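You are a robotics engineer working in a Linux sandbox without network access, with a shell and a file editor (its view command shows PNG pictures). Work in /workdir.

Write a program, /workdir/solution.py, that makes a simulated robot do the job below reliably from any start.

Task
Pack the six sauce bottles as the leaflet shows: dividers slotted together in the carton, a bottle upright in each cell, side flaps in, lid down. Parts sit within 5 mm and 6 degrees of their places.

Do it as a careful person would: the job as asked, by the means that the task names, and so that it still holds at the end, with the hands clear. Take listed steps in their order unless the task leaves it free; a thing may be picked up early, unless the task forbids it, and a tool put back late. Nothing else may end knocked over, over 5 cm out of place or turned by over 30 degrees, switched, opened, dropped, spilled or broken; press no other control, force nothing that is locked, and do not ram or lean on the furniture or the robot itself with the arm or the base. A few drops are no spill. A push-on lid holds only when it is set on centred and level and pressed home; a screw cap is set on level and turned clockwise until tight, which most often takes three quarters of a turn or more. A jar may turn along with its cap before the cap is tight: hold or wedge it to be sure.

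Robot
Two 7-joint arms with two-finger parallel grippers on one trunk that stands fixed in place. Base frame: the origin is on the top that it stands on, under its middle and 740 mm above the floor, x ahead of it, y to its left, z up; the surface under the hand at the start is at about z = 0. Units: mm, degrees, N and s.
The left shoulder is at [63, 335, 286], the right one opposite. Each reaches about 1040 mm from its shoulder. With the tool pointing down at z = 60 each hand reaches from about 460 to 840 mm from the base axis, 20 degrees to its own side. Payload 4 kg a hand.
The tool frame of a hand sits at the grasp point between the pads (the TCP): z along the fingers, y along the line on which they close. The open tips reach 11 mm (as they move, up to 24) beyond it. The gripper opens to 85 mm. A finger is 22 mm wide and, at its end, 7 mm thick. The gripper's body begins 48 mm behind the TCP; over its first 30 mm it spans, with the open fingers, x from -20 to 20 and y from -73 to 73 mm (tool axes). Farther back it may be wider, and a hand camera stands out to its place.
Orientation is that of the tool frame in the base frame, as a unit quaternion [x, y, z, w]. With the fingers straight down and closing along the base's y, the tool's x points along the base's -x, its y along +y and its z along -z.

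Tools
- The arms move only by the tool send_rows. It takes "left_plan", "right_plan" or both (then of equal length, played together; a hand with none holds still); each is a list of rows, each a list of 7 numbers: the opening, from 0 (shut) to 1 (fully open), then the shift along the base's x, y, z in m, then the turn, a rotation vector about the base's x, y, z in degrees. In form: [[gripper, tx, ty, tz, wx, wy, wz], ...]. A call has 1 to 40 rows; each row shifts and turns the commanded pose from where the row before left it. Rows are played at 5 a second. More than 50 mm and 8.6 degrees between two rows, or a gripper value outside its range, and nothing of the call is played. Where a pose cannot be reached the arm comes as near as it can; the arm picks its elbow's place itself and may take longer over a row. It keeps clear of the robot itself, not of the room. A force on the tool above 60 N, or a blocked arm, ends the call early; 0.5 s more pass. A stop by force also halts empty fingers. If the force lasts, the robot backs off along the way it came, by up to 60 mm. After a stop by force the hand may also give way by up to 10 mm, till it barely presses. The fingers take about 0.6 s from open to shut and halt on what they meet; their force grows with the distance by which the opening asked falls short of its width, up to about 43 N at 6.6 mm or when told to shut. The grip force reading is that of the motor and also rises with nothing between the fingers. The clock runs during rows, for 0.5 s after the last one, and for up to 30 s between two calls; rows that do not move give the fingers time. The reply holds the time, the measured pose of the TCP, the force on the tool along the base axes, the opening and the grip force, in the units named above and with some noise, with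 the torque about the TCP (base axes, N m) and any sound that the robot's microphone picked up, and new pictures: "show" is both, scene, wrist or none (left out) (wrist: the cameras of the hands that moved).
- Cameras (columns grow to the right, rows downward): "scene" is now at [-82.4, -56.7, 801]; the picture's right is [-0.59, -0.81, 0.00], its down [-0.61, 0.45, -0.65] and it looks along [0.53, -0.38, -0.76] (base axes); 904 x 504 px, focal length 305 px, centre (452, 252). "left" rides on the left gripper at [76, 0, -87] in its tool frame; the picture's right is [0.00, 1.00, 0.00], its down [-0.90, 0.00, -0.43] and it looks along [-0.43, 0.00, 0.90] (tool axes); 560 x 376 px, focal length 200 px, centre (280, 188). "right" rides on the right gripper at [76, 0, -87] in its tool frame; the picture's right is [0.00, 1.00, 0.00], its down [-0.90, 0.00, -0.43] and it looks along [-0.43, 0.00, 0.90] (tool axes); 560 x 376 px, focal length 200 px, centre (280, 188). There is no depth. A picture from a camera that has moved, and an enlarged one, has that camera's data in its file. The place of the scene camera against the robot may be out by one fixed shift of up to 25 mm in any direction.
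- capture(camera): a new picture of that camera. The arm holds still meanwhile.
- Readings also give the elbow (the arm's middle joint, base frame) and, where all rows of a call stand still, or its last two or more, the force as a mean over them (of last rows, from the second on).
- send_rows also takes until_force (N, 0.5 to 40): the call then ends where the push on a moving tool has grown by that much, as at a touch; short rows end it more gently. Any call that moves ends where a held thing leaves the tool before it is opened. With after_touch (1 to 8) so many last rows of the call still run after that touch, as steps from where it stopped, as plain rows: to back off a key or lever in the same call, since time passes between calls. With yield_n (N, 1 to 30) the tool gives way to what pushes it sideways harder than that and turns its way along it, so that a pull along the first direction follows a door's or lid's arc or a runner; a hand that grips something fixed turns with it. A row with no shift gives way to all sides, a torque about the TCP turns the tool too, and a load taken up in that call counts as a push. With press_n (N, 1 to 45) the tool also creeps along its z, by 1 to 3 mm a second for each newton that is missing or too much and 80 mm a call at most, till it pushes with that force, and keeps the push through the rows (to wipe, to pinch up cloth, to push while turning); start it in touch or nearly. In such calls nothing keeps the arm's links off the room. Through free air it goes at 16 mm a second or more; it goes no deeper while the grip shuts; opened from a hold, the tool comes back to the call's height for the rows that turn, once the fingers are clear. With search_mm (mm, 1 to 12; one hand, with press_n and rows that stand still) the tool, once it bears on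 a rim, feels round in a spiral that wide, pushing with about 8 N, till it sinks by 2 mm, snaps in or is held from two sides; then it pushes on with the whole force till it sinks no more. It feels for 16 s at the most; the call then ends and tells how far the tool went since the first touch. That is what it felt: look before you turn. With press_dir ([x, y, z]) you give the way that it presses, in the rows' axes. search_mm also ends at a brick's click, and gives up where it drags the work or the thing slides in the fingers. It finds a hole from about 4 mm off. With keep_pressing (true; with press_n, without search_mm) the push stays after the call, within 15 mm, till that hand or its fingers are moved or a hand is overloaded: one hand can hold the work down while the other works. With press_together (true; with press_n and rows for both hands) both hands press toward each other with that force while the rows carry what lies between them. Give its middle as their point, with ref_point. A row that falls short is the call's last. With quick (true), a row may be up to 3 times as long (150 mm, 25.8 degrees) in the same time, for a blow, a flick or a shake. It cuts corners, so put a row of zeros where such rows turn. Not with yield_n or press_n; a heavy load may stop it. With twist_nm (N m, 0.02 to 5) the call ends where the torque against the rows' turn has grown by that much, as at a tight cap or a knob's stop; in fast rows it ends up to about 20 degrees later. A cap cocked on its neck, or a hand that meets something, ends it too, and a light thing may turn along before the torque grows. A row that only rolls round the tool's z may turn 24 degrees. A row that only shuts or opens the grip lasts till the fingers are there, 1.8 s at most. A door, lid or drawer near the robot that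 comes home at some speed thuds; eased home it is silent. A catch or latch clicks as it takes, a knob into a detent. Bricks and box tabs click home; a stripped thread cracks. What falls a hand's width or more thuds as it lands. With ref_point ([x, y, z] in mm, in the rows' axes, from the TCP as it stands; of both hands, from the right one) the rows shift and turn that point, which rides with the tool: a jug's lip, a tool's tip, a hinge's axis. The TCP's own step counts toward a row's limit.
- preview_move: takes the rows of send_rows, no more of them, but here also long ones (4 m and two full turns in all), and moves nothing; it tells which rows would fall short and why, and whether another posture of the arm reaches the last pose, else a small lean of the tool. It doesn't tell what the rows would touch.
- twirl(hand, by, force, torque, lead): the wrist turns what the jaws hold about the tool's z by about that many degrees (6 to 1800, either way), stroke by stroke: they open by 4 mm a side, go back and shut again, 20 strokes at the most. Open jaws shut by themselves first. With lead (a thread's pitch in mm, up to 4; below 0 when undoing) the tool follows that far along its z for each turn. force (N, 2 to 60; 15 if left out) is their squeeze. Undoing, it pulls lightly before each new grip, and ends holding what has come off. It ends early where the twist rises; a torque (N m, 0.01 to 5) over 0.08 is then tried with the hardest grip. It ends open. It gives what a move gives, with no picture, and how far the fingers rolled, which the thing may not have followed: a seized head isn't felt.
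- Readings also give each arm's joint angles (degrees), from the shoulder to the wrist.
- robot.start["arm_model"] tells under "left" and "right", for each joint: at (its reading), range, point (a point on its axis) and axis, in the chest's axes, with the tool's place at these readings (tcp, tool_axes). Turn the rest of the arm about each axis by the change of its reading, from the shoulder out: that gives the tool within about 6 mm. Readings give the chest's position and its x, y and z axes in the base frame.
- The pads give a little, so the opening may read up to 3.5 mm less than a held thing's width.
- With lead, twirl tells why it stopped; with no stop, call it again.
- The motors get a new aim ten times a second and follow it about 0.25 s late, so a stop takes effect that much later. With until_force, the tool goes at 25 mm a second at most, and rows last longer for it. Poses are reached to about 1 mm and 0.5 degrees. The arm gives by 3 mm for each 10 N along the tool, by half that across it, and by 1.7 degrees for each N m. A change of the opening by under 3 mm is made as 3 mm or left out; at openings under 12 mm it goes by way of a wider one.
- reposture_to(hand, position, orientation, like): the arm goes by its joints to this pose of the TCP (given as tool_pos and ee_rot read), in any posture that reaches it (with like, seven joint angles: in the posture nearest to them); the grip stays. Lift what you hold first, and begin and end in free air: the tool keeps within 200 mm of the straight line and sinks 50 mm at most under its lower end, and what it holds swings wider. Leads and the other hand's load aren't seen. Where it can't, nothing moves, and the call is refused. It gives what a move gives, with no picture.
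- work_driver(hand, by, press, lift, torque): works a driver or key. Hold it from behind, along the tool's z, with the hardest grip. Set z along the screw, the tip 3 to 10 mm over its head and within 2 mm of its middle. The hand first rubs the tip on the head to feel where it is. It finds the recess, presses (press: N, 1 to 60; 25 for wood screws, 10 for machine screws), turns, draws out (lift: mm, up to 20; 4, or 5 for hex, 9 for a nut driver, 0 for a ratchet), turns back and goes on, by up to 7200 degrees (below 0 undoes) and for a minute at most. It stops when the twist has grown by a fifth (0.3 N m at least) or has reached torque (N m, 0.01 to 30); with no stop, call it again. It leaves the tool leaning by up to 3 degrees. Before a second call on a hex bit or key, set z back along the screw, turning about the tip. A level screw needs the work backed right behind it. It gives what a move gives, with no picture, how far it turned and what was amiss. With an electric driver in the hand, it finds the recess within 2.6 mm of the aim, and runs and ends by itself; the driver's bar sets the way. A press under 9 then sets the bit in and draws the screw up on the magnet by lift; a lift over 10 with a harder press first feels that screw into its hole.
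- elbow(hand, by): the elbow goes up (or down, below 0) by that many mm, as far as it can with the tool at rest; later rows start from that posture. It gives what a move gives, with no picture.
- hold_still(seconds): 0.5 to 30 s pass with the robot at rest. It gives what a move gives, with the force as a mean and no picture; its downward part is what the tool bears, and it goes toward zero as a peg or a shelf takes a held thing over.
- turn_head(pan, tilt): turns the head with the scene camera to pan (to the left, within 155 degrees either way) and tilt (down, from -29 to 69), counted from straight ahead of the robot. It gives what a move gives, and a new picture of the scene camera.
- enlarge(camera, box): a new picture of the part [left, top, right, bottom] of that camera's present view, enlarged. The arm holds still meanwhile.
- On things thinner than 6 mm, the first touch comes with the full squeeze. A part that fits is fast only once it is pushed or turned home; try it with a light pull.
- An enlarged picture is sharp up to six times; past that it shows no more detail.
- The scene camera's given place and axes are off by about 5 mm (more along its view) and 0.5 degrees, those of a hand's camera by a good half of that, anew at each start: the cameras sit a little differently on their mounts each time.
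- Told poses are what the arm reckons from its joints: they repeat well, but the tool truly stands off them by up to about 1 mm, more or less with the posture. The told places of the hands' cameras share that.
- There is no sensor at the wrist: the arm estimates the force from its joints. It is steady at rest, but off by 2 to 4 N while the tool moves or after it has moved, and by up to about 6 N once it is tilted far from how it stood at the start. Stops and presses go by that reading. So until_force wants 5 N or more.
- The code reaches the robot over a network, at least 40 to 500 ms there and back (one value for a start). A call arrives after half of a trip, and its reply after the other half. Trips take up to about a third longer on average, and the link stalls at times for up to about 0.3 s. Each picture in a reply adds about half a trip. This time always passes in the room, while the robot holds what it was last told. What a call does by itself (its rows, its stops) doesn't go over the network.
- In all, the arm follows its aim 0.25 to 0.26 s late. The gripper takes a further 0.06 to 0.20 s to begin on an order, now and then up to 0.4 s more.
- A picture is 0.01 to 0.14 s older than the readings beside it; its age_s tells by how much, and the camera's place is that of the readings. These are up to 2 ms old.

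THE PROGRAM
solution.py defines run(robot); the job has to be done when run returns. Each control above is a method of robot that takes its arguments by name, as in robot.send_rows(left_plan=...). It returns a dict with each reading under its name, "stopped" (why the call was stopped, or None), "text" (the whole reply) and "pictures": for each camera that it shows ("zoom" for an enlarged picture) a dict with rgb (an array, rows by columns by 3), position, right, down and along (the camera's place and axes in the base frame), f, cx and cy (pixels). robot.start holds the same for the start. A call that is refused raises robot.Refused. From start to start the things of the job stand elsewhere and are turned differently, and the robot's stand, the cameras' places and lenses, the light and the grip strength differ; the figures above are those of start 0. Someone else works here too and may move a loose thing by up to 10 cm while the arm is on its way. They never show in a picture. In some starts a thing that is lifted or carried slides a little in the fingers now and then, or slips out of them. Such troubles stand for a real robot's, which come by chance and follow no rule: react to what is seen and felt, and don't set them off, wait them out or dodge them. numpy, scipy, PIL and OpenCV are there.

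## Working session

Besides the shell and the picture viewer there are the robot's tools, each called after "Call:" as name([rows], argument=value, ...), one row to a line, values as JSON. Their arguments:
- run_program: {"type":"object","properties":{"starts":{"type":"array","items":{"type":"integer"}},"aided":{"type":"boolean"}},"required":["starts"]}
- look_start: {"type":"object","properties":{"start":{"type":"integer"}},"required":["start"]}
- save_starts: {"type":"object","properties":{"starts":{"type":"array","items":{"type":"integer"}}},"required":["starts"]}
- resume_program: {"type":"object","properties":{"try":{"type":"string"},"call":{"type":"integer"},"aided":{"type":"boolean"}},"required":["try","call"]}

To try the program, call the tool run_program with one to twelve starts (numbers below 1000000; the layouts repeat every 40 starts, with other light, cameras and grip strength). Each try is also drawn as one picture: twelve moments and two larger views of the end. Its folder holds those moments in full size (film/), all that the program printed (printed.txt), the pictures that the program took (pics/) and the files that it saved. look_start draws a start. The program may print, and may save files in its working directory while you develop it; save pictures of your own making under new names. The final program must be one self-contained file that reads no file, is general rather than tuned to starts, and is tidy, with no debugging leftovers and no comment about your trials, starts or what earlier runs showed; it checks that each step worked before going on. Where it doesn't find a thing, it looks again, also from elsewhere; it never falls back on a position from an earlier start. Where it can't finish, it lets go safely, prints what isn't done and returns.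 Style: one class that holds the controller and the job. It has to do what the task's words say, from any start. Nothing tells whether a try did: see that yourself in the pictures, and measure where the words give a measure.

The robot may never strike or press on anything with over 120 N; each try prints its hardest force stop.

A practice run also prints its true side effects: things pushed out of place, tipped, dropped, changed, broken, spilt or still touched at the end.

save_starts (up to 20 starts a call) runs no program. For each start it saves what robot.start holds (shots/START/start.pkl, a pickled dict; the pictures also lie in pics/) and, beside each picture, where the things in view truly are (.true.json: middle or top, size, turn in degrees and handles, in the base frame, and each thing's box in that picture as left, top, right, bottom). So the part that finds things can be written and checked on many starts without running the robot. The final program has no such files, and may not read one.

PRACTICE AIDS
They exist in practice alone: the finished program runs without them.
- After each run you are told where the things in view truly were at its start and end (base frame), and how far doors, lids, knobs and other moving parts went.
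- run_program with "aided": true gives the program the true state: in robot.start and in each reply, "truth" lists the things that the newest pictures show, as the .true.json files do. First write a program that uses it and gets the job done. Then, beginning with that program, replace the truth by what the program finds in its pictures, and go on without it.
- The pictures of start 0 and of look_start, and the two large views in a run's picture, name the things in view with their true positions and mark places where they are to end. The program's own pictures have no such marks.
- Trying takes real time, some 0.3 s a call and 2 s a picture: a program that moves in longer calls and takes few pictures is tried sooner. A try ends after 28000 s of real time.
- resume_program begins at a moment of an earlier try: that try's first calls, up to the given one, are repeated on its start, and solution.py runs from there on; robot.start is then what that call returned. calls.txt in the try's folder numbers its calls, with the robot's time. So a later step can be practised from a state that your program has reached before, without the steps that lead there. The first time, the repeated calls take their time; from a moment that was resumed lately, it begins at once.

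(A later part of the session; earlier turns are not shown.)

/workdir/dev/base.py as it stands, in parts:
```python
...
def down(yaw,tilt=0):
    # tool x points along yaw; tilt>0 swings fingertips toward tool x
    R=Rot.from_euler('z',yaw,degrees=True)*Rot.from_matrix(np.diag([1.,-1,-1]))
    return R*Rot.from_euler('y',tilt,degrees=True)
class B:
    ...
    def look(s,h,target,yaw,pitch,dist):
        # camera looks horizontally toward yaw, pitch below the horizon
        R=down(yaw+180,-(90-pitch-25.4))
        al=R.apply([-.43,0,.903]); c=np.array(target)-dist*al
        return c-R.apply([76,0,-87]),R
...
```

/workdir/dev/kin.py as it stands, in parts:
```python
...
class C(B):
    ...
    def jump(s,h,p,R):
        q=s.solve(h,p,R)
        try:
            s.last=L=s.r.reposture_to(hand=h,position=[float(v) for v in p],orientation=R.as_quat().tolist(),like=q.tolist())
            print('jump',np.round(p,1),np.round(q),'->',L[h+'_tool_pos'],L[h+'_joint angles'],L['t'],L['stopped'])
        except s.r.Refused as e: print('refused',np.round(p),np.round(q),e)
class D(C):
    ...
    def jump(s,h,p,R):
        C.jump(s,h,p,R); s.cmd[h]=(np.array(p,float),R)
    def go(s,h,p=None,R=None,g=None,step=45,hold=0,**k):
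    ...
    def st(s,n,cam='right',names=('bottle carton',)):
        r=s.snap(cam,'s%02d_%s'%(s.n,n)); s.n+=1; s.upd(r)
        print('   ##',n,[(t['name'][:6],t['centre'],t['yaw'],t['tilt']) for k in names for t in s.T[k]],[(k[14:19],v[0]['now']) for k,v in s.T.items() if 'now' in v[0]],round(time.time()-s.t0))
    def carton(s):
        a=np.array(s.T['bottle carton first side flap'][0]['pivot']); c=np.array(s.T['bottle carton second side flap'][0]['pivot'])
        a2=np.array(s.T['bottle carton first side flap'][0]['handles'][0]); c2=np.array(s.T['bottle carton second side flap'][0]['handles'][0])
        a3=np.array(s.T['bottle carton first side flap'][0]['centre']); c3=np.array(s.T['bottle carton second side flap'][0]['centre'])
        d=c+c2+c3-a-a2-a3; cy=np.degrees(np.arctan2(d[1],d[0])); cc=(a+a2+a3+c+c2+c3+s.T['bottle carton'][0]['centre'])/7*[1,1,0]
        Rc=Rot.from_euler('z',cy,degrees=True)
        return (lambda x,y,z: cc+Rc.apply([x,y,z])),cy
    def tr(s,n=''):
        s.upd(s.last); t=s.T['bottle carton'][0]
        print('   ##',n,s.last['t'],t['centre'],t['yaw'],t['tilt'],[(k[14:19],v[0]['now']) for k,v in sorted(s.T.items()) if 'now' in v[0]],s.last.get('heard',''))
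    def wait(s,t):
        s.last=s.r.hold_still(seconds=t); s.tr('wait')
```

```bash
cd /workdir && tail -n 50 runs/014_start35/printed.txt; tail -n 5 runs/014_start35/calls.txt; cat shots/0/pics/000_scene.true.json | head -c 5000
```

```text
go r [ 439.4 -427.   330. ] err [-0.7  0.3 -0.3] [0. 0. 0.] F [-0.3, -1.8, -2.0] w 0.0 20.3 t 462.9  
go r [ 439.4 -427.   229. ] err [ 0.5 -0.3  0.3] [-0.1  0.   0. ] F [-1.2, 0.8, -0.9] w 0.0 20.1 t 464.8  
go r [ 410.5 -417.7  233.5] err [ 0.5  0.2 -0.4] [0.  0.  0.1] F [0.0, -0.3, -0.3] w 0.0 20.5 t 466.8  
   ## lid110 466.8 [311.0, -386.0, 57.0] -108.0 0 [('first', 36.0), ('lid', 107.0), ('secon', 36.5)] 
go r [ 378.  -407.3  240. ] err [ 0.8  0.3 -0.5] [0.  0.  0.1] F [0.9, -1.2, -0.5] w 0.0 17.3 t 468.8  
   ## lid90 468.8 [311.0, -386.0, 57.0] -108.0 0 [('first', 36.0), ('lid', 90.2), ('secon', 36.5)] 
go r [ 371.4 -405.2  239.9] err [ 1.   0.5 -0.6] [-0.1  0.   0.1] F [0.1, -1.4, -0.5] w 0.0 20.6 t 469.8  
   ## lid86 469.8 [311.0, -386.0, 57.0] -108.0 0 [('first', 36.0), ('lid', 86.4), ('secon', 36.5)] 
go r [ 368.  -404.2  239.6] err [ 1.  -0.2 -0.2] [-0.  -0.1  0. ] F [2.5, -0.8, -0.9] w 0.0 15.1 t 470.5  
   ## lid84 470.5 [311.0, -386.0, 57.0] -108.0 0 [('first', 36.0), ('lid', 84.8), ('secon', 36.5)] 
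go r [ 366.4 -403.6  239.4] err [ 1.9 -0.5  0.2] [-0.1 -0.3  0. ] F [4.2, -1.4, -0.7] w 0.0 15.3 t 471.3  
   ## lid83 471.3 [311.0, -386.0, 57.0] -108.0 0 [('first', 35.9), ('lid', 84.6), ('secon', 36.4)] 
go r [ 364.7 -403.1  239.2] err [ 2.5 -0.7  0.6] [-0.1 -0.2  0. ] F [4.1, -2.4, -0.2] w 0.0 14.7 t 472.1  
   ## lid82 472.1 [310.0, -386.0, 57.0] -108.0 0 [('first', 35.8), ('lid', 84.5), ('secon', 36.3)] 
go r [ 363.1 -402.6  239. ] err [ 2.9 -0.7  1.1] [-0.2 -0.3  0. ] F [6.1, -2.5, 1.7] w 0.0 15.0 t 472.9  
   ## lid81 472.9 [310.0, -385.0, 57.0] -108.0 0 [('first', 35.7), ('lid', 84.4), ('secon', 36.2)] 
   ## wait 478.4 [308.0, -385.0, 57.0] -108.0 0 [('first', 34.9), ('lid', 84.3), ('secon', 35.3)] 
   ## wait 484.0 [307.0, -385.0, 57.0] -108.0 0 [('first', 33.9), ('lid', 84.3), ('secon', 34.3)] 
   ## wait 489.5 [306.0, -384.0, 57.0] -108.0 0 [('first', 33.1), ('lid', 84.3), ('secon', 33.4)] 
   ## wait 495.1 [306.0, -384.0, 57.0] -108.0 0 [('first', 32.5), ('lid', 84.3), ('secon', 32.7)] 
go r [ 356.4 -400.   238.7] err [ 2.8 -1.   1.6] [-0.3 -0.4  0. ] F [6.1, -3.0, 1.5] w 0.0 15.3 t 496.1  
   ## wait 500.7 [304.0, -383.0, 57.0] -108.0 1 [('first', 31.3), ('lid', 83.7), ('secon', 31.7)] 
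go r [ 352.7 -398.8  238.5] err [ 3.6 -0.9  1.5] [-0.2 -0.4  0.1] F [5.6, -1.0, 2.1] w 0.0 15.4 t 501.4  
   ## wait 506.0 [302.0, -383.0, 58.0] -108.0 1 [('first', 29.7), ('lid', 83.3), ('secon', 30.5)] 
go r [ 349.5 -398.1  238.4] err [ 3.9 -0.9  1.8] [-0.2 -0.4  0.1] F [5.4, -2.2, 2.4] w 0.0 15.1 t 506.8  
   ## wait 511.3 [299.0, -382.0, 58.0] -108.0 1 [('first', 27.9), ('lid', 82.9), ('secon', 29.0)] 
go r [ 346.4 -397.3  238.3] err [ 3.8 -1.1  1.6] [-0.2 -0.4  0.1] F [5.6, -2.8, 2.8] w 0.0 15.5 t 512.1  
   ## wait 516.7 [297.0, -382.0, 58.0] -108.0 1 [('first', 26.0), ('lid', 82.5), ('secon', 27.2)] 
go r [ 343.7 -396.7  238.1] err [ 3.7 -0.9  1.7] [-0.2 -0.5  0.1] F [4.8, -3.4, 3.1] w 0.0 15.5 t 517.4  
   ## wait 522.0 [295.0, -381.0, 58.0] -108.0 1 [('first', 23.8), ('lid', 81.6), ('secon', 24.8)] 
go r [ 340.4 -395.8  237.8] err [ 3.2 -0.7  1.9] [-0.2 -0.4  0.1] F [5.4, -1.1, 1.5] w 0.0 15.3 t 522.8  
   ## wait 527.3 [294.0, -381.0, 58.0] -108.0 1 [('first', 20.8), ('lid', 80.3), ('secon', 21.2)] 
go r [ 336.9 -394.7  237.3] err [ 3.4 -1.   1.2] [-0.2 -0.4  0. ] F [5.9, -2.7, 1.8] w 0.0 14.8 t 528.1  
   ## wait 532.7 [292.0, -380.0, 57.0] -108.0 0 [('first', 16.5), ('lid', 77.6), ('secon', 16.5)] 
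go r [ 331.5 -393.1  236.1] err [ 2.8 -0.7  1. ] [-0.2 -0.3  0. ] F [4.4, -2.5, 1.2] w 0.0 15.6 t 533.6  
   ## wait 538.2 [292.0, -380.0, 57.0] -108.0 0 [('first', 11.6), ('lid', 73.7), ('secon', 11.6)] 
go r [ 324.9 -390.7  234. ] err [ 1.7 -0.5 -0.1] [-0.1 -0.1  0. ] F [2.8, -2.5, 0.5] w 0.0 15.4 t 539.2  
   ## wait 543.7 [292.0, -380.0, 57.0] -108.0 0 [('first', 9.3), ('lid', 69.7), ('secon', 9.3)] 
go r [ 318.6 -388.6  231.4] err [ 0.8 -0.4 -0.4] [-0.1 -0.1  0.1] F [1.5, -0.7, 0.5] w 0.0 14.9 t 544.7  
   ## wait 549.3 [291.0, -380.0, 57.0] -108.0 0 [('first', 7.8), ('lid', 65.6), ('secon', 7.8)] 
go r [ 312.4 -386.5  228.3] err [ 1.2 -0.2 -0.6] [-0.1  0.   0. ] F [1.0, -1.2, -0.7] w 0.0 16.3 t 550.2  
   ## wait 554.8 [291.0, -380.0, 57.0] -108.0 0 [('first', 6.8), ('lid', 61.6), ('secon', 6.8)] 
go r [ 306.6 -384.7  224.8] err [ 1.  -0.4 -0.6] [-0.1  0.   0. ] F [0.5, -0.7, -0.5] w 0.0 19.8 t 555.8  
   ## wait 560.3 [291.0, -380.0, 57.0] -108.0 0 [('first', 6.0), ('lid', 57.7), ('secon', 6.0)] 
301 549.3 s hold_still
302 550.2 s send_rows
303 554.8 s hold_still
304 555.8 s send_rows
305 560.3 s hold_still
{"time_s": 0.0, "things": [{"name": "bottle carton", "centre": [350.0, -521.0, 57.0], "size": [177.0, 119.0, 114.0], "yaw": 84.0, "tilt": 0, "foot_top_z": [0.0, 114.0], "box": [458, 218, 527, 286]}, {"name": "long divider", "centre": [378.0, -753.0, 50.0], "size": [169.0, 3.0, 84.0], "yaw": -151.0, "tilt": 0, "foot_top_z": [8.0, 92.0], "box": [514, 203, 534, 217]}, {"name": "short divider", "centre": [356.0, -713.0, 50.0], "size": [111.0, 3.0, 84.0], "yaw": -151.0, "tilt": 0, "foot_top_z": [8.0, 92.0], "box": [520, 213, 532, 223]}, {"name": "short divider", "centre": [334.0, -674.0, 50.0], "size": [111.0, 3.0, 84.0], "yaw": -151.0, "tilt": 0, "foot_top_z": [8.0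, 92.0]}, {"name": "sauce bottle", "centre": [506.0, -402.0, 52.0], "size": [47.0, 47.0, 104.0], "yaw": -105.0, "tilt": 0, "foot_top_z": [0.0, 104.0], "box": [427, 226, 441, 254]}, {"name": "sauce bottle", "centre": [458.0, -301.0, 52.0], "size": [47.0, 47.0, 104.0], "yaw": 161.0, "tilt": 0, "foot_top_z": [0.0, 104.0], "box": [408, 248, 424, 277]}, {"name": "sauce bottle", "centre": [363.0, -368.0, 52.0], "size": [47.0, 47.0, 104.0], "yaw": -24.0, "tilt": 0, "foot_top_z": [0.0, 104.0], "box": [443, 258, 458, 287]}, {"name": "sauce bottle", "centre": [147.0, -417.0, 52.0], "size": [47.0, 47.0, 104.0], "yaw": 158.0, "tilt": 0, "foot_top_z": [0.0, 104.0]}, {"name": "sauce bottle", "centre": [505.0, -559.0, 52.0], "size": [47.0, 47.0, 104.0], "yaw": -124.0, "tilt": 0, "foot_top_z": [0.0, 104.0], "box": [464, 207, 478, 234]}, {"name": "sauce bottle", "centre": [453.0, -231.0, 52.0], "size": [47.0, 47.0, 104.0], "yaw": 1.0, "tilt": 0, "foot_top_z": [0.0, 104.0], "box": [388, 260, 406, 289]}, {"name": "bottle carton lid", "centre": [271.0, -512.0, 169.0], "handles": [[250.0, -510.0, 217.0]], "moves": "turns", "axis": [-0.11, -0.99, 0.0], "pivot": [293.0, -515.0, 116.0], "now": 112.0, "shut_open": [0.0, 170.0], "box": [479, 231, 528, 263]}, {"name": "bottle carton first side flap", "centre": [339.0, -618.0, 132.0], "handles": [[338.0, -628.0, 148.0]], "moves": "turns", "axis": [0.99, -0.11, 0.0], "pivot": [341.0, -608.0, 113.0], "now": 118.0, "shut_open": [0.0, 170.0], "box": [506, 207, 530, 234]}, {"name": "leaflet", "centre": [98.0, -732.0, 133.0], "size": [420.0, 193.0, 265.0], "yaw": 105.0, "tilt": 0, "foot_top_z": [0.0, 265.0], "box": [558, 190, 675, 350]}, {"name": "orange t-shirt", "centre": [340.0, 86.0, 28.0], "corners": [[431.0, 8.0, 13.0], [356.0, 197.0, 11.0], [223.0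, 134.0, 8.0], [335.0, -14.0, 38.0]], "top_z": 73.0, "own_corners": [[403.0, 68.0, 2.0], [374.0, 155.0, 2.0], [344.0, 182.0, 1.0], [384.0, 4.0, 1.0]], "lies_open": 0.2, "neck": [240.0, 107.0, 2.0], "box": [262, 327, 348, 425]}, {"name": "bottle carton second side flap", "centre": [361.0, -424.0, 132.0], "handles": [[362.0, -414.0, 148.0]], "moves": "turns", "axis": [-0.99, 0.11, 0.0], "pivot": [360.0, -435.0, 113.0], "now": 118.0, "shut_open": [0.0, 170.0], "box": [454, 231, 479, 263]}, {"name": "divider rest", "centre": [356.0, -713.0, 12.0], "size": [140.0, 86.0, 24.0], "yaw": 119.0, "tilt": 0, "foot_top_z": [0.0, 24.0]}]}
```

```bash
cd /workdir && cat dev/base.py dev/kin.py - > solution.py <<'EOF'
def run(robot):
    b=D(robot); h='right'
    W,cy=b.carton(); b.g[h]=0
    def P(a,r=100):
        t=np.radians(a); return W(0,58-r*np.cos(t)+1.5*np.sin(t)+11,116+r*np.sin(t)+1.5*np.cos(t)+24)
    for a in (50,40,30,20,10,5,2,0,-1):
        b.go(h,P(a),step=8); b.tr('lid%d'%a)
    b.wait(1)
    b.go(h,P(0)+[0,0,100],step=15); b.tr('up'); b.wait(2); b.wait(5)
    b.st('after','scene')
    b.go(h,P(-2),step=8); b.tr('down'); b.wait(6)
    b.go(h,P(0)+[0,0,100],step=15); b.tr('up'); b.wait(2); b.wait(5)
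    b.go(h,P(-4),step=8); b.tr('down'); b.wait(6)
    b.go(h,P(0)+[0,0,100],step=15); b.tr('up'); b.wait(2); b.wait(15)
    b.st('after','scene')
    p,R=b.look(h,W(0,0,110),cy+180+20,20,260)
    b.jump(h,p,R); b.st('side')
EOF
```

```text
(no output)
```

Call:
resume_program(try="runs/014_start35", call=305, aided=true)

```text
start 35: the program ran to its end; ended at 635 s after 27 calls; force stops 0; side effects: none; picture: runs/015_start35/film.png
truly, at the start (base frame, mm): bottle carton middle [311.0, -386.0, 57.0], turned -107.0 degrees; long divider middle [481.0, -743.0, 50.0], turned -155.0 degrees; short divider middle [462.0, -702.0, 50.0], turned -155.0 degrees; short divider middle [443.0, -662.0, 50.0], turned -155.0 degrees; sauce bottle middle [491.0, -556.0, 52.0], turned -103.0 degrees; sauce bottle middle [398.0, -176.0, 52.0], turned -86.0 degrees; sauce bottle middle [222.0, -52.0, 52.0], turned 149.0 degrees; sauce bottle middle [305.0, -217.0, 52.0], turned -156.0 degrees; sauce bottle middle [200.0, -198.0, 52.0], turned -19.0 degrees; sauce bottle middle [530.0, -67.0, 52.0], turned -37.0 degrees; leaflet middle [63.0, -675.0, 133.0], turned 83.0 degrees; bottle carton second side flap middle [282.0, -479.0, 132.0], turned to 118.0 degrees (shut 0.0, open 170.0); bottle carton first side flap middle [340.0, -293.0, 132.0], turned to 118.0 degrees (shut 0.0, open 170.0); bottle carton lid middle [388.0, -409.0, 169.0], turned to 112.0 degrees (shut 0.0, open 170.0); divider rest middle [462.0, -702.0, 12.0], turned 115.0 degrees; orange t-shirt middle [340.0, 186.0, 28.0], its own corners (two of the hem, then the upper outer ends) [[403.0, 168.0, 2.0], [374.0, 255.0, 2.0], [344.0, 282.0, 1.0], [384.0, 104.0, 1.0]], the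 middle of its top edge [240.0, 207.0, 2.0], 20% lying open
truly, at the end (base frame, mm): bottle carton middle [292.0, -380.0, 57.0], turned -108.0 degrees; long divider middle [292.0, -380.0, 45.0], turned 72.0 degrees; short divider middle [301.0, -353.0, 45.0], turned -18.0 degrees; short divider middle [283.0, -407.0, 45.0], turned -18.0 degrees; sauce bottle middle [301.0, -445.0, 55.0], turned 6.0 degrees; sauce bottle middle [321.0, -391.0, 55.0], turned -79.0 degrees; sauce bottle middle [267.0, -372.0, 55.0], turned 113.0 degrees; sauce bottle middle [247.0, -426.0, 55.0], turned 10.0 degrees; bottle carton second side flap middle [273.0, -442.0, 113.0], turned to 2.5 degrees (shut 0.0, open 170.0); bottle carton lid middle [299.0, -382.0, 142.0], turned to 27.1 degrees (shut 0.0, open 170.0); bottle carton first side flap middle [312.0, -319.0, 113.0], turned to 2.5 degrees (shut 0.0, open 170.0); leaflet middle [63.0, -675.0, 133.0], turned 83.0 degrees; divider rest middle [462.0, -702.0, 12.0], turned 115.0 degrees; orange t-shirt middle [340.0, 186.0, 28.0], its own corners (two of the hem, then the upper outer ends) [[403.0, 168.0, 2.0], [374.0, 255.0, 2.0], [344.0, 282.0, 1.0], [384.0, 104.0, 1.0]], the middle of its top edge [240.0, 207.0, 2.0], 20% lying open; folded orange t-shirt middle [365.0, 565.0, 31.0], turned 91.0 degrees
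truly, parts that move: bottle carton second side flap turns from 0 (shut) to 170 (open) degrees: 118 at the start, 0.5 to 118 on the way, 2.5 at the end; bottle carton first side flap turns from 0 (shut) to 170 (open) degrees: 118 at the start, 0.5 to 118 on the way, 2.5 at the end; bottle carton lid turns from 0 (shut) to 170 (open) degrees: 112 at the start, -0 to 112.5 on the way, 27.1 at the end
.3  
   ## lid-1 569.3 [291.0, -380.0, 57.0] -108.0 0 [('first', 0.5), ('lid', -0.0), ('secon', 0.5)] 
   ## wait 570.8 [291.0, -380.0, 57.0] -108.0 0 [('first', 0.5), ('lid', -0.0), ('secon', 0.5)] 
go r [ 261.8 -370.2  241.5] err [-0.6  0.2  0. ] [0. 0. 0.] F [0.1, 0.2, -1.8] w 0.0 20.2 t 572.9  
   ## up 572.9 [291.0, -380.0, 57.0] -108.0 0 [('first', 2.8), ('lid', 30.6), ('secon', 2.8)] 
   ## wait 575.5 [291.0, -380.0, 57.0] -108.0 0 [('first', 2.8), ('lid', 30.6), ('secon', 2.8)] 
   ## wait 581.1 [291.0, -380.0, 57.0] -108.0 0 [('first', 2.8), ('lid', 30.6), ('secon', 2.8)] 
   ## after [('bottle', [291.0, -380.0, 57.0], -108.0, 0)] [('lid', 30.6), ('secon', 2.8), ('first', 2.8)] 32
go r [ 261.8 -370.2  138. ] err [-0.8 -0.4  2.6] [0. 0. 0.] F [-1.8, 0.5, 10.6] w 0.0 15.0 t 584.4  [('heard', 'thud')]
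   ## down 584.4 [291.0, -380.0, 57.0] -108.0 0 [('first', 0.5), ('lid', -0.0), ('secon', 0.5)] thud
   ## wait 591.0 [292.0, -380.0, 57.0] -108.0 0 [('first', 0.5), ('lid', -0.0), ('secon', 0.5)] 
go r [ 261.8 -370.2  241.5] err [-0.6 -0.2 -0.6] [ 0.1 -0.   0. ] F [-2.2, 0.2, -1.9] w 0.0 20.3 t 593.1  
   ## up 593.1 [292.0, -380.0, 57.0] -108.0 0 [('first', 2.5), ('lid', 27.4), ('secon', 2.5)] 
   ## wait 595.6 [292.0, -380.0, 57.0] -108.0 0 [('first', 2.5), ('lid', 27.4), ('secon', 2.5)] 
   ## wait 601.2 [292.0, -380.0, 57.0] -108.0 0 [('first', 2.5), ('lid', 27.4), ('secon', 2.5)] 
go r [ 261.9 -370.2  134.5] err [-0.5  0.4  6.2] [ 0.1 -0.   0.1] F [-3.5, 0.3, 18.7] w 0.0 15.2 t 604.6  [('heard', 'thud')]
   ## down 604.6 [292.0, -380.0, 57.0] -108.0 0 [('first', 0.5), ('lid', -0.0), ('secon', 0.5)] thud
   ## wait 611.1 [292.0, -380.0, 57.0] -108.0 0 [('first', 0.5), ('lid', -0.0), ('secon', 0.5)] 
go r [ 261.8 -370.2  241.5] err [-0.5  0.4  0.6] [ 0.1 -0.   0. ] F [-0.9, -0.8, -1.4] w 0.0 20.1 t 613.5  
   ## up 613.5 [292.0, -380.0, 57.0] -108.0 0 [('first', 2.5), ('lid', 27.1), ('secon', 2.5)] 
   ## wait 616.0 [292.0, -380.0, 57.0] -108.0 0 [('first', 2.5), ('lid', 27.1), ('secon', 2.5)] 
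   ## wait 631.6 [292.0, -380.0, 57.0] -108.0 0 [('first', 2.5), ('lid', 27.1), ('secon', 2.5)] 
   ## after [('bottle', [292.0, -380.0, 57.0], -108.0, 0)] [('lid', 27.1), ('secon', 2.5), ('first', 2.5)] 94
jump [ 296.1 -508.9  190.1] [-59.  35.   0. 100. -20.  86. -21.] -> [296.5, -508.9, 190.3] [-57.6, 34.8, 1.4, 99.6, -20.6, 86.7, -20.2] 635.1 None
   ## side [('bottle', [292.0, -380.0, 57.0], -108.0, 0)] [('lid', 27.1), ('secon', 2.5), ('first', 2.5)] 99
```

```bash
cd /workdir && ls runs/015_start35 runs/015_start35/pics; head -n 24 runs/015_start35/printed.txt
```

```text
runs/015_start35:
calls.txt
film
film.png
pics
printed.txt
s00_after.pkl
s00_after.png
s01_after.pkl
s01_after.png
s02_side.pkl
s02_side.png
solution.py

runs/015_start35/pics:
368_scene.json
368_scene.png
380_scene.json
380_scene.png
382_right.json
382_right.png
go r [ 296.9 -381.5  217.6] err [-0.5  0.2 -0.5] [0. 0. 0.] F [0.5, -0.6, -1.2] w 0.0 20.7 t 561.3  
   ## lid50 561.3 [291.0, -380.0, 57.0] -108.0 0 [('first', 4.7), ('lid', 49.7), ('secon', 4.7)] 
go r [ 285.  -377.7  205.4] err [-0.5  0.3 -0.3] [0. 0. 0.] F [0.2, 0.0, -0.6] w 0.0 20.8 t 562.5  
   ## lid40 562.5 [291.0, -380.0, 57.0] -108.0 0 [('first', 3.6), ('lid', 39.7), ('secon', 3.6)] 
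go r [ 275.2 -374.5  191.3] err [-0.4  0.2  0. ] [ 0.   0.1 -0. ] F [-0.3, -1.0, 0.1] w 0.0 14.7 t 563.6  
   ## lid30 563.6 [291.0, -380.0, 57.0] -108.0 0 [('first', 2.8), ('lid', 30.1), ('secon', 2.8)] 
go r [ 268.  -372.2  175.6] err [-0.4  0.2 -0.3] [ 0.   0.1 -0. ] F [-1.1, -1.4, -0.9] w 0.0 20.5 t 564.8  
   ## lid20 564.8 [291.0, -380.0, 57.0] -108.0 0 [('first', 2.0), ('lid', 20.1), ('secon', 2.0)] 
go r [ 263.5 -370.7  158.8] err [-0.5  0.2 -0.1] [ 0.   0.1 -0. ] F [-0.2, 0.1, -0.3] w 0.0 20.5 t 566.0  
   ## lid10 566.0 [291.0, -380.0, 57.0] -108.0 0 [('first', 1.2), ('lid', 10.1), ('secon', 1.2)] 
go r [ 262.3 -370.3  150.2] err [-0.8  0.2 -0.2] [0.  0.1 0.1] F [-0.3, -0.3, 0.2] w 0.0 20.0 t 566.9  
   ## lid5 566.9 [291.0, -380.0, 57.0] -108.0 0 [('first', 0.9), ('lid', 5.1), ('secon', 0.9)] 
go r [ 261.9 -370.2  145. ] err [-0.4 -0.1 -0.4] [ 0.   0.1 -0. ] F [0.0, 0.7, 0.1] w 0.0 14.8 t 567.7  
   ## lid2 567.7 [291.0, -380.0, 57.0] -108.0 0 [('first', 0.7), ('lid', 2.1), ('secon', 0.7)] 
go r [ 261.8 -370.2  141.5] err [-0.2 -0.  -0.6] [0. 0. 0.] F [-0.2, -0.6, 0.9] w 0.0 14.6 t 568.5  [('heard', 'thud')]
   ## lid0 568.5 [291.0, -380.0, 57.0] -108.0 0 [('first', 0.5), ('lid', -0.0), ('secon', 0.5)] thud
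go r [ 261.8 -370.2  139.8] err [-0.2 -0.   1. ] [0. 0. 0.] F [-0.5, -0.5, 3.0] w 0.0 15.6 t 569.3  
   ## lid-1 569.3 [291.0, -380.0, 57.0] -108.0 0 [('first', 0.5), ('lid', -0.0), ('secon', 0.5)] 
   ## wait 570.8 [291.0, -380.0, 57.0] -108.0 0 [('first', 0.5), ('lid', -0.0), ('secon', 0.5)] 
go r [ 261.8 -370.2  241.5] err [-0.6  0.2  0. ] [0. 0. 0.] F [0.1, 0.2, -1.8] w 0.0 20.2 t 572.9  
   ## up 572.9 [291.0, -380.0, 57.0] -108.0 0 [('first', 2.8), ('lid', 30.6), ('secon', 2.8)] 
   ## wait 575.5 [291.0, -380.0, 57.0] -108.0 0 [('first', 2.8), ('lid', 30.6), ('secon', 2.8)] 
   ## wait 581.1 [291.0, -380.0, 57.0] -108.0 0 [('first', 2.8), ('lid', 30.6), ('secon', 2.8)] 
   ## after [('bottle', [291.0, -380.0, 57.0], -108.0, 0)] [('lid', 30.6), ('secon', 2.8), ('first', 2.8)] 32
```

View /workdir/runs/015_start35/film.png

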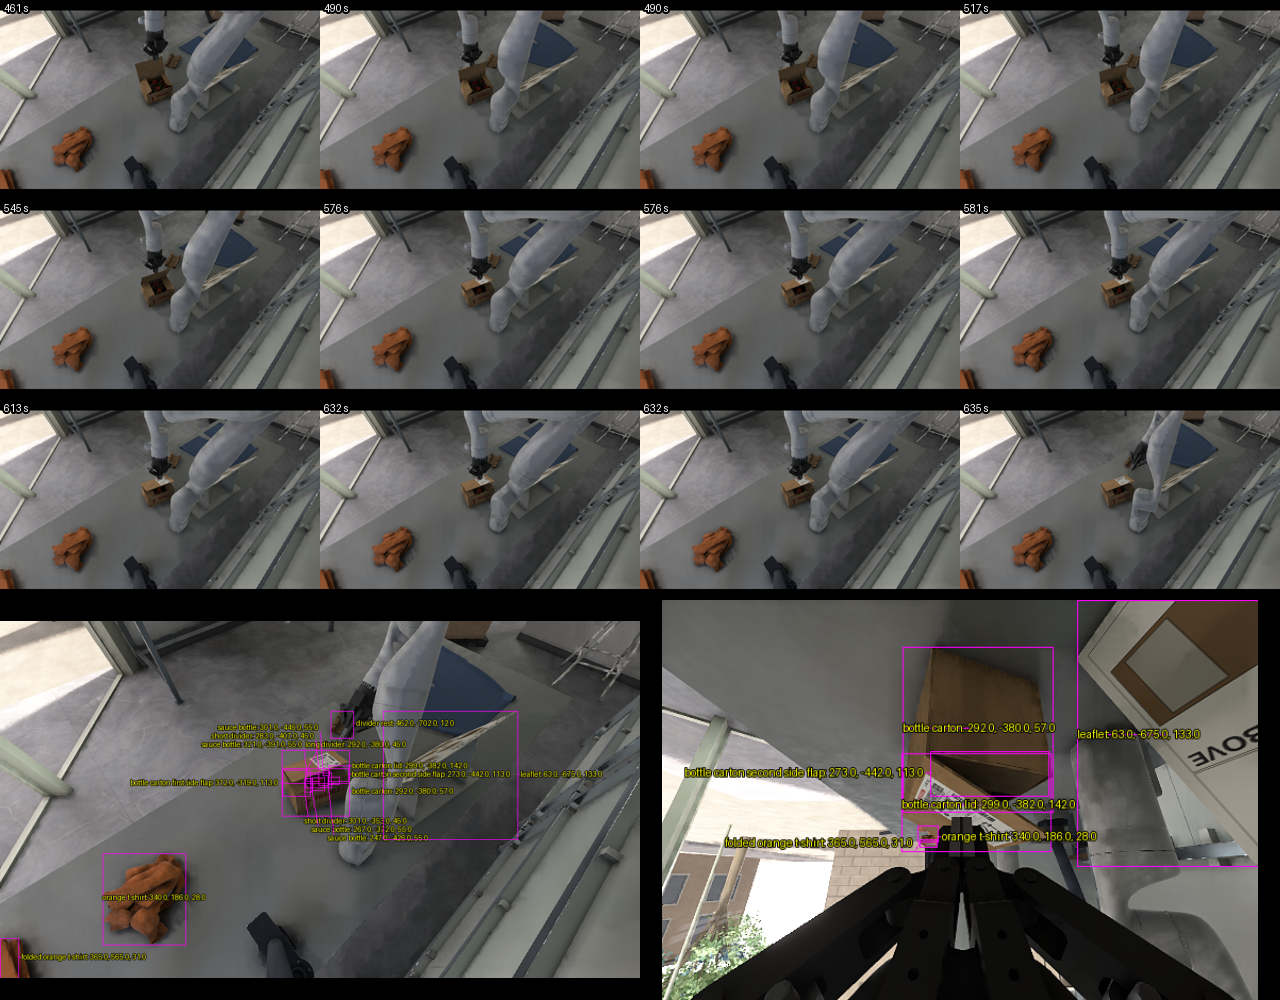

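```bash
cd /workdir && for r in 005_start4 006_start35 007_start35 011_start35 012_start35 013_start35; do echo "=== $r"; sed -n '/^def run/,$p' runs/$r/solution.py; grep '##' runs/$r/printed.txt | cut -c1-170 | head -n 40; done
```

```text
=== 005_start4
def run(robot):
    b=C(robot); h='right'
    b.go('left',[400,250,350])
    b.jump(h,[400,-600,380],down(-20))
    r=b.snap(h,'top'); b.upd(r)
    L=b.T['leaflet'][0]; print(L)
    p,R=b.look(h,np.array(L['centre'])+[0,0,130],L['yaw']+90,30,330)
    b.jump(h,p,R)
    b.snap(h,'leaf'); r=b.snap(h,'leafz',[120,20,440,230])
    b.snap(h,'leafz1',[130,30,290,135]);b.snap(h,'leafz2',[270,30,430,135])
    b.snap(h,'leafz3',[130,110,290,215]);b.snap(h,'leafz4',[270,110,430,215])
    c=b.T['bottle carton'][0]; cc=np.array(c['centre']); cy=c['yaw']
    for i,yaw in enumerate([cy-90,cy,cy-180]):
        R=down(yaw); cam=cc*[1,1,0]+[0,0,340]+R.apply([60,0,0])
        b.jump(h,cam-R.apply([76,0,-87])+[0,0,40],R); b.go(h,cam-R.apply([76,0,-87]),R)
        b.snap(h,f'cart{i}'); b.snap(h,f'cartz{i}',[180,80,380,230])
    c=b.T['short divider'][0]; cc=np.array(c['centre']); cy=c['yaw']
    for i,yaw in enumerate([cy+90,cy+180,cy+270]):
        R=down(yaw); cam=cc*[1,1,0]+[0,0,260]+R.apply([[150,30,150][i],0,0])
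        b.jump(h,cam-R.apply([76,0,-87])+[0,0,120],R); b.go(h,cam-R.apply([76,0,-87]),R)
        b.snap(h,f'div{i}'); b.snap(h,f'divz{i}',[170,120,390,270] if i!=1 else [150,20,410,220])
        b.go(h,cam-R.apply([76,0,-87])+[0,0,120],R)
    b.jump(h,[400,-100,330],down(90))
    b.jump('left',[400,200,330],down(90,-60))
    b.snap('left','hand0')
    b.go(h,R=down(0)); b.snap('left','hand1')
    b.go(h,g=0,hold=4); b.snap('left','hand2'); b.snap(h,'shut')
    b.go(h,g=0.5,hold=4); b.snap('left','hand3'); b.snap(h,'half')
=== 006_start35
def run(robot):
    b=C(robot); h='right'
    b.go('left',[400,250,350])
    b.jump(h,[400,-600,380],down(-20))
    r=b.snap(h,'top'); b.upd(r)
    L=b.T['leaflet'][0]; print(L)
    p,R=b.look(h,np.array(L['centre'])+[0,0,130],L['yaw']+90,30,330)
    b.jump(h,p,R)
    b.snap(h,'leaf'); r=b.snap(h,'leafz',[120,20,440,230])
    b.snap(h,'leafz1',[130,30,290,135]);b.snap(h,'leafz2',[270,30,430,135])
    b.snap(h,'leafz3',[130,110,290,215]);b.snap(h,'leafz4',[270,110,430,215])
    c=b.T['bottle carton'][0]; cc=np.array(c['centre']); cy=c['yaw']
    for i,yaw in enumerate([cy+90,cy,cy-180]):
        R=down(yaw); cam=cc*[1,1,0]+[0,0,340]+R.apply([60,0,0])
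        b.jump(h,cam-R.apply([76,0,-87])+[0,0,40],R); b.go(h,cam-R.apply([76,0,-87]),R)
        b.snap(h,f'cart{i}'); b.snap(h,f'cartz{i}',[180,80,380,230])
    c=b.T['short divider'][0]; cc=np.array(c['centre']); cy=c['yaw']
    for i,yaw in enumerate([cy+90,cy+180,cy+270]):
        R=down(yaw); cam=cc*[1,1,0]+[0,0,260]+R.apply([[150,30,150][i],0,0])
        b.jump(h,cam-R.apply([76,0,-87])+[0,0,120],R); b.go(h,cam-R.apply([76,0,-87]),R)
        b.snap(h,f'div{i}'); b.snap(h,f'divz{i}',[170,120,390,270] if i!=1 else [150,20,410,220])
        b.go(h,cam-R.apply([76,0,-87])+[0,0,120],R)
    b.jump(h,[400,-100,330],down(90))
    b.jump('left',[400,200,330],down(90,-60))
    b.snap('left','hand0')
    b.go(h,R=down(0)); b.snap('left','hand1')
    b.go(h,g=0,hold=4); b.snap('left','hand2'); b.snap(h,'shut')
    b.go(h,g=0.5,hold=4); b.snap('left','hand3'); b.snap(h,'half')
=== 007_start35
def run(robot):
    t0=time.time()
    b=C(robot); h='right'
    b.go('left',[400,250,350])
    c=b.T['bottle carton'][0]; cc=np.array(c['centre'])*[1,1,0]; cy=c['yaw']; Rc=Rot.from_euler('z',cy,degrees=True)
    W=lambda x,y,z: cc+Rc.apply([x,y,z])
    def st(n):
        r=robot.capture(camera='scene'); b.upd(r)
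        print('   ##',n,b.T['bottle carton'][0]['centre'],b.T['bottle carton'][0]['yaw'],[(k[14:],v[0]['now']) for k,v in b.T.items() if 'now' in v[0]],round(time.time()-t0))
    R=down(cy+90)
    b.jump(h,W(0,0,330),R)
    for i in range(3): b.go(h,W(0,0,300),R)
    for i in range(2):
        b.last=robot.send_rows(right_plan=[[1,0,0,0,0,0,0]]); print(b.last['right_tool_pos'],b.last['right_ee_rot'])
    for i in range(6):
        b.last=robot.send_rows(right_plan=[[1,0.0003*(1 if i<3 else -1),0,0,0,0,0]]); print(b.last['right_tool_pos'],b.last['right_ee_rot'])
    for i in range(3): b.go(h,W(30,20,280),R,step=5)
    for i in range(3): b.go(h,W(0,0,300),R,hold=3)
    print(time.time()-t0)
    b.go(h,W(135,0,300),R,g=0)
    b.go(h,W(135,0,135+24))
    st('before')
    for x in (100,85,70):
        b.go(h,W(x,0,135+24),step=5,hold=2); st(x)
        b.go(h,W(x+25,0,135+24),step=5); st('back')
    b.go(h,W(62,0,135+24),step=5);st('over')
    b.go(h,W(62,0,117+24),step=3,hold=2);st('down')
    b.go(h,W(62,0,200+24));st('up')
    robot.hold_still(seconds=5); st('wait')
    b.go(h,W(0,0,300)); 
    R=down(cy+180); b.go(h,W(0,130,300),R)
    b.go(h,W(0,130,205+24))
    for y in (85,60,30):
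        b.go(h,W(0,y,205+24),step=5,hold=2); st(y)
        b.go(h,W(0,y+25,205+24),step=5); st('back')
    b.go(h,W(0,0,200+24),step=5); st('a')
    b.go(h,W(0,-25,160+24),step=5,hold=2); st('b')
    b.go(h,W(0,0,200+24),step=5); st('a')
    b.go(h,W(0,-25,160+24),step=5); st('b')
    b.go(h,W(0,-35,116+24),step=5,until_force=8); st('c')
    b.go(h,W(0,-35,300),step=15); st('up')
    robot.hold_still(seconds=5); st('wait')
    b.snap(h,'end')
   ## before [311.0, -386.0, 57.0] -107.0 [('second side flap', 118.0), ('first side flap', 118.0), ('lid', 112.0)] 23
   ## 100 [312.0, -384.0, 57.0] -107.0 [('second side flap', 92.6), ('first side flap', 118.0), ('lid', 112.0)] 27
   ## back [312.0, -384.0, 57.0] -107.0 [('second side flap', 98.1), ('first side flap', 118.0), ('lid', 112.0)] 30
   ## 85 [313.0, -379.0, 57.0] -108.0 [('second side flap', 75.4), ('first side flap', 118.0), ('lid', 112.0)] 33
   ## back [313.0, -379.0, 57.0] -108.0 [('second side flap', 88.0), ('first side flap', 118.0), ('lid', 112.0)] 36
   ## 70 [317.0, -366.0, 57.0] -108.0 [('second side flap', 73.8), ('first side flap', 118.0), ('lid', 112.0)] 40
   ## back [317.0, -366.0, 57.0] -108.0 [('second side flap', 87.8), ('first side flap', 118.0), ('lid', 112.0)] 43
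   ## over [320.0, -357.0, 57.0] -108.0 [('second side flap', 76.3), ('first side flap', 118.0), ('lid', 112.0)] 46
   ## down [322.0, -353.0, 57.0] -108.0 [('second side flap', 78.5), ('first side flap', 118.0), ('lid', 112.1)] 50
   ## up [322.0, -352.0, 57.0] -108.0 [('second side flap', 87.7), ('first side flap', 118.0), ('lid', 112.1)] 52
   ## wait [322.0, -352.0, 57.0] -108.0 [('second side flap', 87.7), ('first side flap', 118.0), ('lid', 112.1)] 58
   ## 85 [322.0, -352.0, 57.0] -108.0 [('second side flap', 87.7), ('first side flap', 118.0), ('lid', 96.1)] 67
   ## back [322.0, -352.0, 57.0] -108.0 [('second side flap', 87.7), ('first side flap', 118.0), ('lid', 96.1)] 70
   ## 60 [316.0, -350.0, 57.0] -109.0 [('second side flap', 87.8), ('first side flap', 118.0), ('lid', 87.4)] 74
   ## back [316.0, -350.0, 57.0] -109.0 [('second side flap', 87.8), ('first side flap', 118.0), ('lid', 92.7)] 76
   ## 30 [290.0, -342.0, 57.0] -116.0 [('second side flap', 87.8), ('first side flap', 118.0), ('lid', 87.2)] 81
   ## back [290.0, -342.0, 57.0] -116.0 [('second side flap', 87.8), ('first side flap', 118.0), ('lid', 92.1)] 83
   ## a [264.0, -332.0, 57.0] -122.0 [('second side flap', 87.8), ('first side flap', 118.0), ('lid', 87.1)] 88
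   ## b [252.0, -329.0, 57.0] -122.0 [('second side flap', 87.8), ('first side flap', 118.0), ('lid', 89.9)] 93
   ## a [252.0, -329.0, 57.0] -122.0 [('second side flap', 87.8), ('first side flap', 118.0), ('lid', 91.5)] 94
   ## b [248.0, -327.0, 57.0] -123.0 [('second side flap', 87.8), ('first side flap', 118.0), ('lid', 89.0)] 98
   ## c [248.0, -327.0, 57.0] -123.0 [('second side flap', 87.8), ('first side flap', 118.0), ('lid', 89.3)] 100
   ## up [247.0, -327.0, 57.0] -123.0 [('second side flap', 87.8), ('first side flap', 118.0), ('lid', 91.6)] 103
   ## wait [247.0, -327.0, 57.0] -123.0 [('second side flap', 87.8), ('first side flap', 118.0), ('lid', 91.6)] 108
=== 011_start35
def run(robot):
    b=D(robot); h='right'
    Z=lambda z:np.array([0,0,z])
    b.st('a'); W,cy=b.carton()
    b.g[h]=0
    sx=1
    b.go(h,W(sx*68,0,330),down(cy))
    b.go(h,W(sx*68,0,150+24))
    for T in (3,10,30):
        b.go(h,W(sx*64,0,114+24),step=5); robot.hold_still(seconds=T)
        b.go(h,W(sx*68,0,150+24),step=10); b.st('held%d'%T)
    b.go(h,W(sx*68,0,330)); b.go(h,W(0,0,330),down(cy+90))
    sx=-1
    b.go(h,W(sx*68,0,330),down(cy+180))
    b.go(h,W(sx*68,0,150+24))
    for x,z in ((64,109),(64,105),(78,109),(78,104)):
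        b.go(h,W(sx*64,0,115+24),step=10);b.go(h,W(sx*x,0,115+24),step=10);b.go(h,W(sx*x,0,z+24),step=5)
        b.go(h,W(sx*68,0,150+24),step=10); b.st('x%dz%d'%(x,z))
    b.go(h,W(sx*68,0,330)); b.go(h,W(0,0,330),down(cy+90)); b.st('end')
   ## a [('bottle', [310.0, -386.0, 57.0], -108.0, 0)] [('lid', 112.2), ('first', 42.5), ('secon', 39.8)] 0
   ## held3 [('bottle', [310.0, -386.0, 57.0], -108.0, 0)] [('lid', 112.2), ('first', 42.5), ('secon', 36.6)] 17
   ## held10 [('bottle', [310.0, -386.0, 57.0], -108.0, 0)] [('lid', 112.3), ('first', 42.5), ('secon', 36.6)] 41
   ## held30 [('bottle', [310.0, -386.0, 57.0], -108.0, 0)] [('lid', 112.5), ('first', 42.6), ('secon', 36.4)] 98
   ## x64z109 [('bottle', [310.0, -386.0, 57.0], -108.0, 0)] [('lid', 112.5), ('first', 39.1), ('secon', 36.5)] 113
   ## x64z105 [('bottle', [311.0, -386.0, 57.0], -108.0, 0)] [('lid', 112.5), ('first', 37.3), ('secon', 36.5)] 122
   ## x78z109 [('bottle', [311.0, -386.0, 57.0], -108.0, 0)] [('lid', 112.5), ('first', 36.6), ('secon', 36.5)] 132
   ## x78z104 [('bottle', [311.0, -386.0, 57.0], -108.0, 0)] [('lid', 112.5), ('first', 36.0), ('secon', 36.5)] 140
   ## end [('bottle', [311.0, -386.0, 57.0], -108.0, 0)] [('lid', 112.5), ('first', 36.0), ('secon', 36.5)] 145
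=== 012_start35
def run(robot):
    b=D(robot); h='right'
    Z=lambda z:np.array([0,0,z])
    b.st('a'); W,cy=b.carton()
    b.go(h,W(0,135,330),down(cy+90),g=0); b.go(h,W(0,135,205+24))
    def P(a,r=100):
        t=np.radians(a); return W(0,58-r*np.cos(t)+1.5*np.sin(t)+11,116+r*np.sin(t)+1.5*np.cos(t)+24)
    for a in (110,90,75,60,45,30,15,5,0,-2):
        b.go(h,P(a),step=5,until_force=5); b.tr('lid%d'%a)
        if b.last['stopped'] or b.T['bottle carton'][0]['tilt']: break
    b.st('down')
    b.wait(5)
    b.go(h,P(a+40),step=5);b.tr();b.go(h,P(100),step=10); b.tr(); b.st('up')
    b.wait(10)
    b.go(h,W(0,0,330));b.st('up')
   ## a [('bottle', [310.0, -386.0, 57.0], -108.0, 0)] [('lid', 112.1), ('secon', 118.0), ('first', 118.0)] 0
   ## lid110 312.5 [310.0, -386.0, 57.0] -108.0 0 [('first', 118.0), ('lid', 107.1), ('secon', 118.0)] 
   ## lid90 314.5 [310.0, -386.0, 57.0] -108.0 0 [('first', 118.0), ('lid', 90.3), ('secon', 118.0)] 
   ## lid75 316.3 [310.0, -386.0, 57.0] -108.0 0 [('first', 118.0), ('lid', 75.5), ('secon', 118.0)] 
   ## lid60 318.0 [310.0, -386.0, 57.0] -108.0 0 [('first', 118.0), ('lid', 60.4), ('secon', 118.0)] 
   ## lid45 319.8 [310.0, -386.0, 57.0] -108.0 0 [('first', 126.7), ('lid', 45.4), ('secon', 126.7)] 
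   ## lid30 321.6 [310.0, -386.0, 57.0] -108.0 0 [('first', 138.2), ('lid', 29.7), ('secon', 138.2)] 
   ## lid15 323.3 [310.0, -386.0, 57.0] -108.0 0 [('first', 152.6), ('lid', 14.8), ('secon', 152.6)] 
   ## lid5 324.7 [310.0, -386.0, 57.0] -108.0 0 [('first', 165.9), ('lid', 5.1), ('secon', 165.9)] 
   ## lid0 326.0 [310.0, -386.0, 57.0] -108.0 0 [('first', 170.0), ('lid', 0.2), ('secon', 170.0)] thud
   ## down [('bottle', [310.0, -386.0, 57.0], -108.0, 0)] [('lid', 0.2), ('secon', 170.0), ('first', 170.0)] 29
   ## wait 331.7 [310.0, -386.0, 57.0] -108.0 0 [('first', 170.0), ('lid', 0.2), ('secon', 170.0)] 
   ##  335.1 [310.0, -386.0, 57.0] -108.0 0 [('first', 143.0), ('lid', 25.8), ('secon', 143.0)] 
   ##  337.8 [310.0, -386.0, 57.0] -108.0 0 [('first', 143.0), ('lid', 25.8), ('secon', 143.0)] 
   ## up [('bottle', [310.0, -386.0, 57.0], -108.0, 0)] [('lid', 25.8), ('secon', 143.0), ('first', 143.0)] 46
   ## wait 348.5 [310.0, -386.0, 57.0] -108.0 0 [('first', 143.0), ('lid', 25.8), ('secon', 143.0)] 
   ## up [('bottle', [310.0, -386.0, 57.0], -108.0, 0)] [('lid', 25.8), ('secon', 143.0), ('first', 143.0)] 57
=== 013_start35
def run(robot):
    b=D(robot); h='right'
    Z=lambda z:np.array([0,0,z])
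    b.st('a'); W,cy=b.carton(); b.g[h]=0
    def P(a,r=100):
        t=np.radians(a); return W(0,58-r*np.cos(t)+1.5*np.sin(t)+11,116+r*np.sin(t)+1.5*np.cos(t)+24)
    def rel(n): b.go(h,P(40),step=15); b.tr(n)
    b.go(h,P(40))
    b.go(h,P(0),step=10);b.go(h,P(0)-Z(16),step=3); b.tr('press front'); rel('after front press')
    b.go(h,P(0),step=10);b.go(h,W(0,52,119+24),step=10);b.go(h,W(0,52,102+24),step=3);b.tr('crease');b.wait(2);b.go(h,W(0,52,170+24),step=10); b.tr('after crease')
    b.go(h,W(-75,52,140+24));b.go(h,W(-75,52,110+24),step=5);b.go(h,W(75,52,110+24),step=8);b.go(h,W(75,52,170+24),step=10);b.tr('after wipe')
    W,cy=b.carton()
    b.go(h,P(40))
    for i in range(6):
        b.go(h,P(0),step=15); rel('cycle')
   ## a [('bottle', [310.0, -386.0, 57.0], -108.0, 0)] [('lid', 25.8), ('secon', 143.0), ('first', 143.0)] 0
   ## press front 354.8 [310.0, -386.0, 57.0] -108.0 0 [('first', 170.0), ('lid', -0.0), ('secon', 170.0)] 
   ## after front press 356.6 [311.0, -386.0, 57.0] -108.0 0 [('first', 143.6), ('lid', 25.1), ('secon', 143.6)] 
   ## crease 362.7 [311.0, -386.0, 57.0] -108.0 0 [('first', 170.0), ('lid', 0.1), ('secon', 170.0)] thud
   ## wait 365.2 [312.0, -386.0, 57.0] -108.0 0 [('first', 170.0), ('lid', 0.1), ('secon', 170.0)] 
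   ## after crease 367.2 [312.0, -386.0, 57.0] -108.0 0 [('first', 143.9), ('lid', 24.8), ('secon', 143.9)] 
   ## after wipe 376.1 [312.0, -389.0, 57.0] -108.0 0 [('first', 143.9), ('lid', 24.8), ('secon', 143.9)] 
   ## cycle 380.6 [312.0, -389.0, 57.0] -108.0 0 [('first', 144.1), ('lid', 24.7), ('secon', 144.1)] 
   ## cycle 383.7 [312.0, -389.0, 57.0] -108.0 0 [('first', 144.1), ('lid', 24.7), ('secon', 144.1)] 
   ## cycle 386.9 [312.0, -389.0, 57.0] -108.0 0 [('first', 144.1), ('lid', 24.7), ('secon', 144.1)] 
   ## cycle 390.0 [312.0, -389.0, 57.0] -108.0 0 [('first', 144.1), ('lid', 24.7), ('secon', 144.1)] 
   ## cycle 393.1 [312.0, -389.0, 57.0] -108.0 0 [('first', 144.1), ('lid', 24.7), ('secon', 144.1)] 
   ## cycle 396.3 [312.0, -389.0, 57.0] -108.0 0 [('first', 144.1), ('lid', 24.6), ('secon', 144.1)] 
```

```bash
cd /workdir && cat dev/base.py dev/kin.py - > solution.py <<'EOF'
def run(robot):
    b=D(robot); h='right'
    b.st('a'); W,cy=b.carton(); b.g[h]=1
    def Q(a,r=105):
        t=np.radians(a); return W(0,58-r*np.cos(t),116+r*np.sin(t))
    ax=W(1,0,0)-W(0,0,0)
    def O(a): return Rot.from_rotvec(ax*-(a-90)*.5,degrees=True)*down(cy)
    b.go(h,W(0,0,340)); b.go(h,Q(112,200),O(112)); b.go(h,Q(112),O(112),step=20); b.tr('on')
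    cur=112
    def to(a):
        nonlocal cur
        for x in np.linspace(cur,a,int(abs(a-cur)/25)+2)[1:]: b.go(h,Q(x),O(x),g=.3,step=12)
        cur=a
    def lid(): return b.T['bottle carton lid'][0]['now']
    for i in range(5):
        to(55); b.wait(6); to(75); b.go(h,g=1,hold=3); b.tr('rel in %d'%i)
        to(160); b.wait(6); to(135); b.go(h,g=1,hold=3); b.tr('rel out %d'%i)
    to(90); b.go(h,Q(90,220),g=1)
EOF
```

```text
(no output)
```

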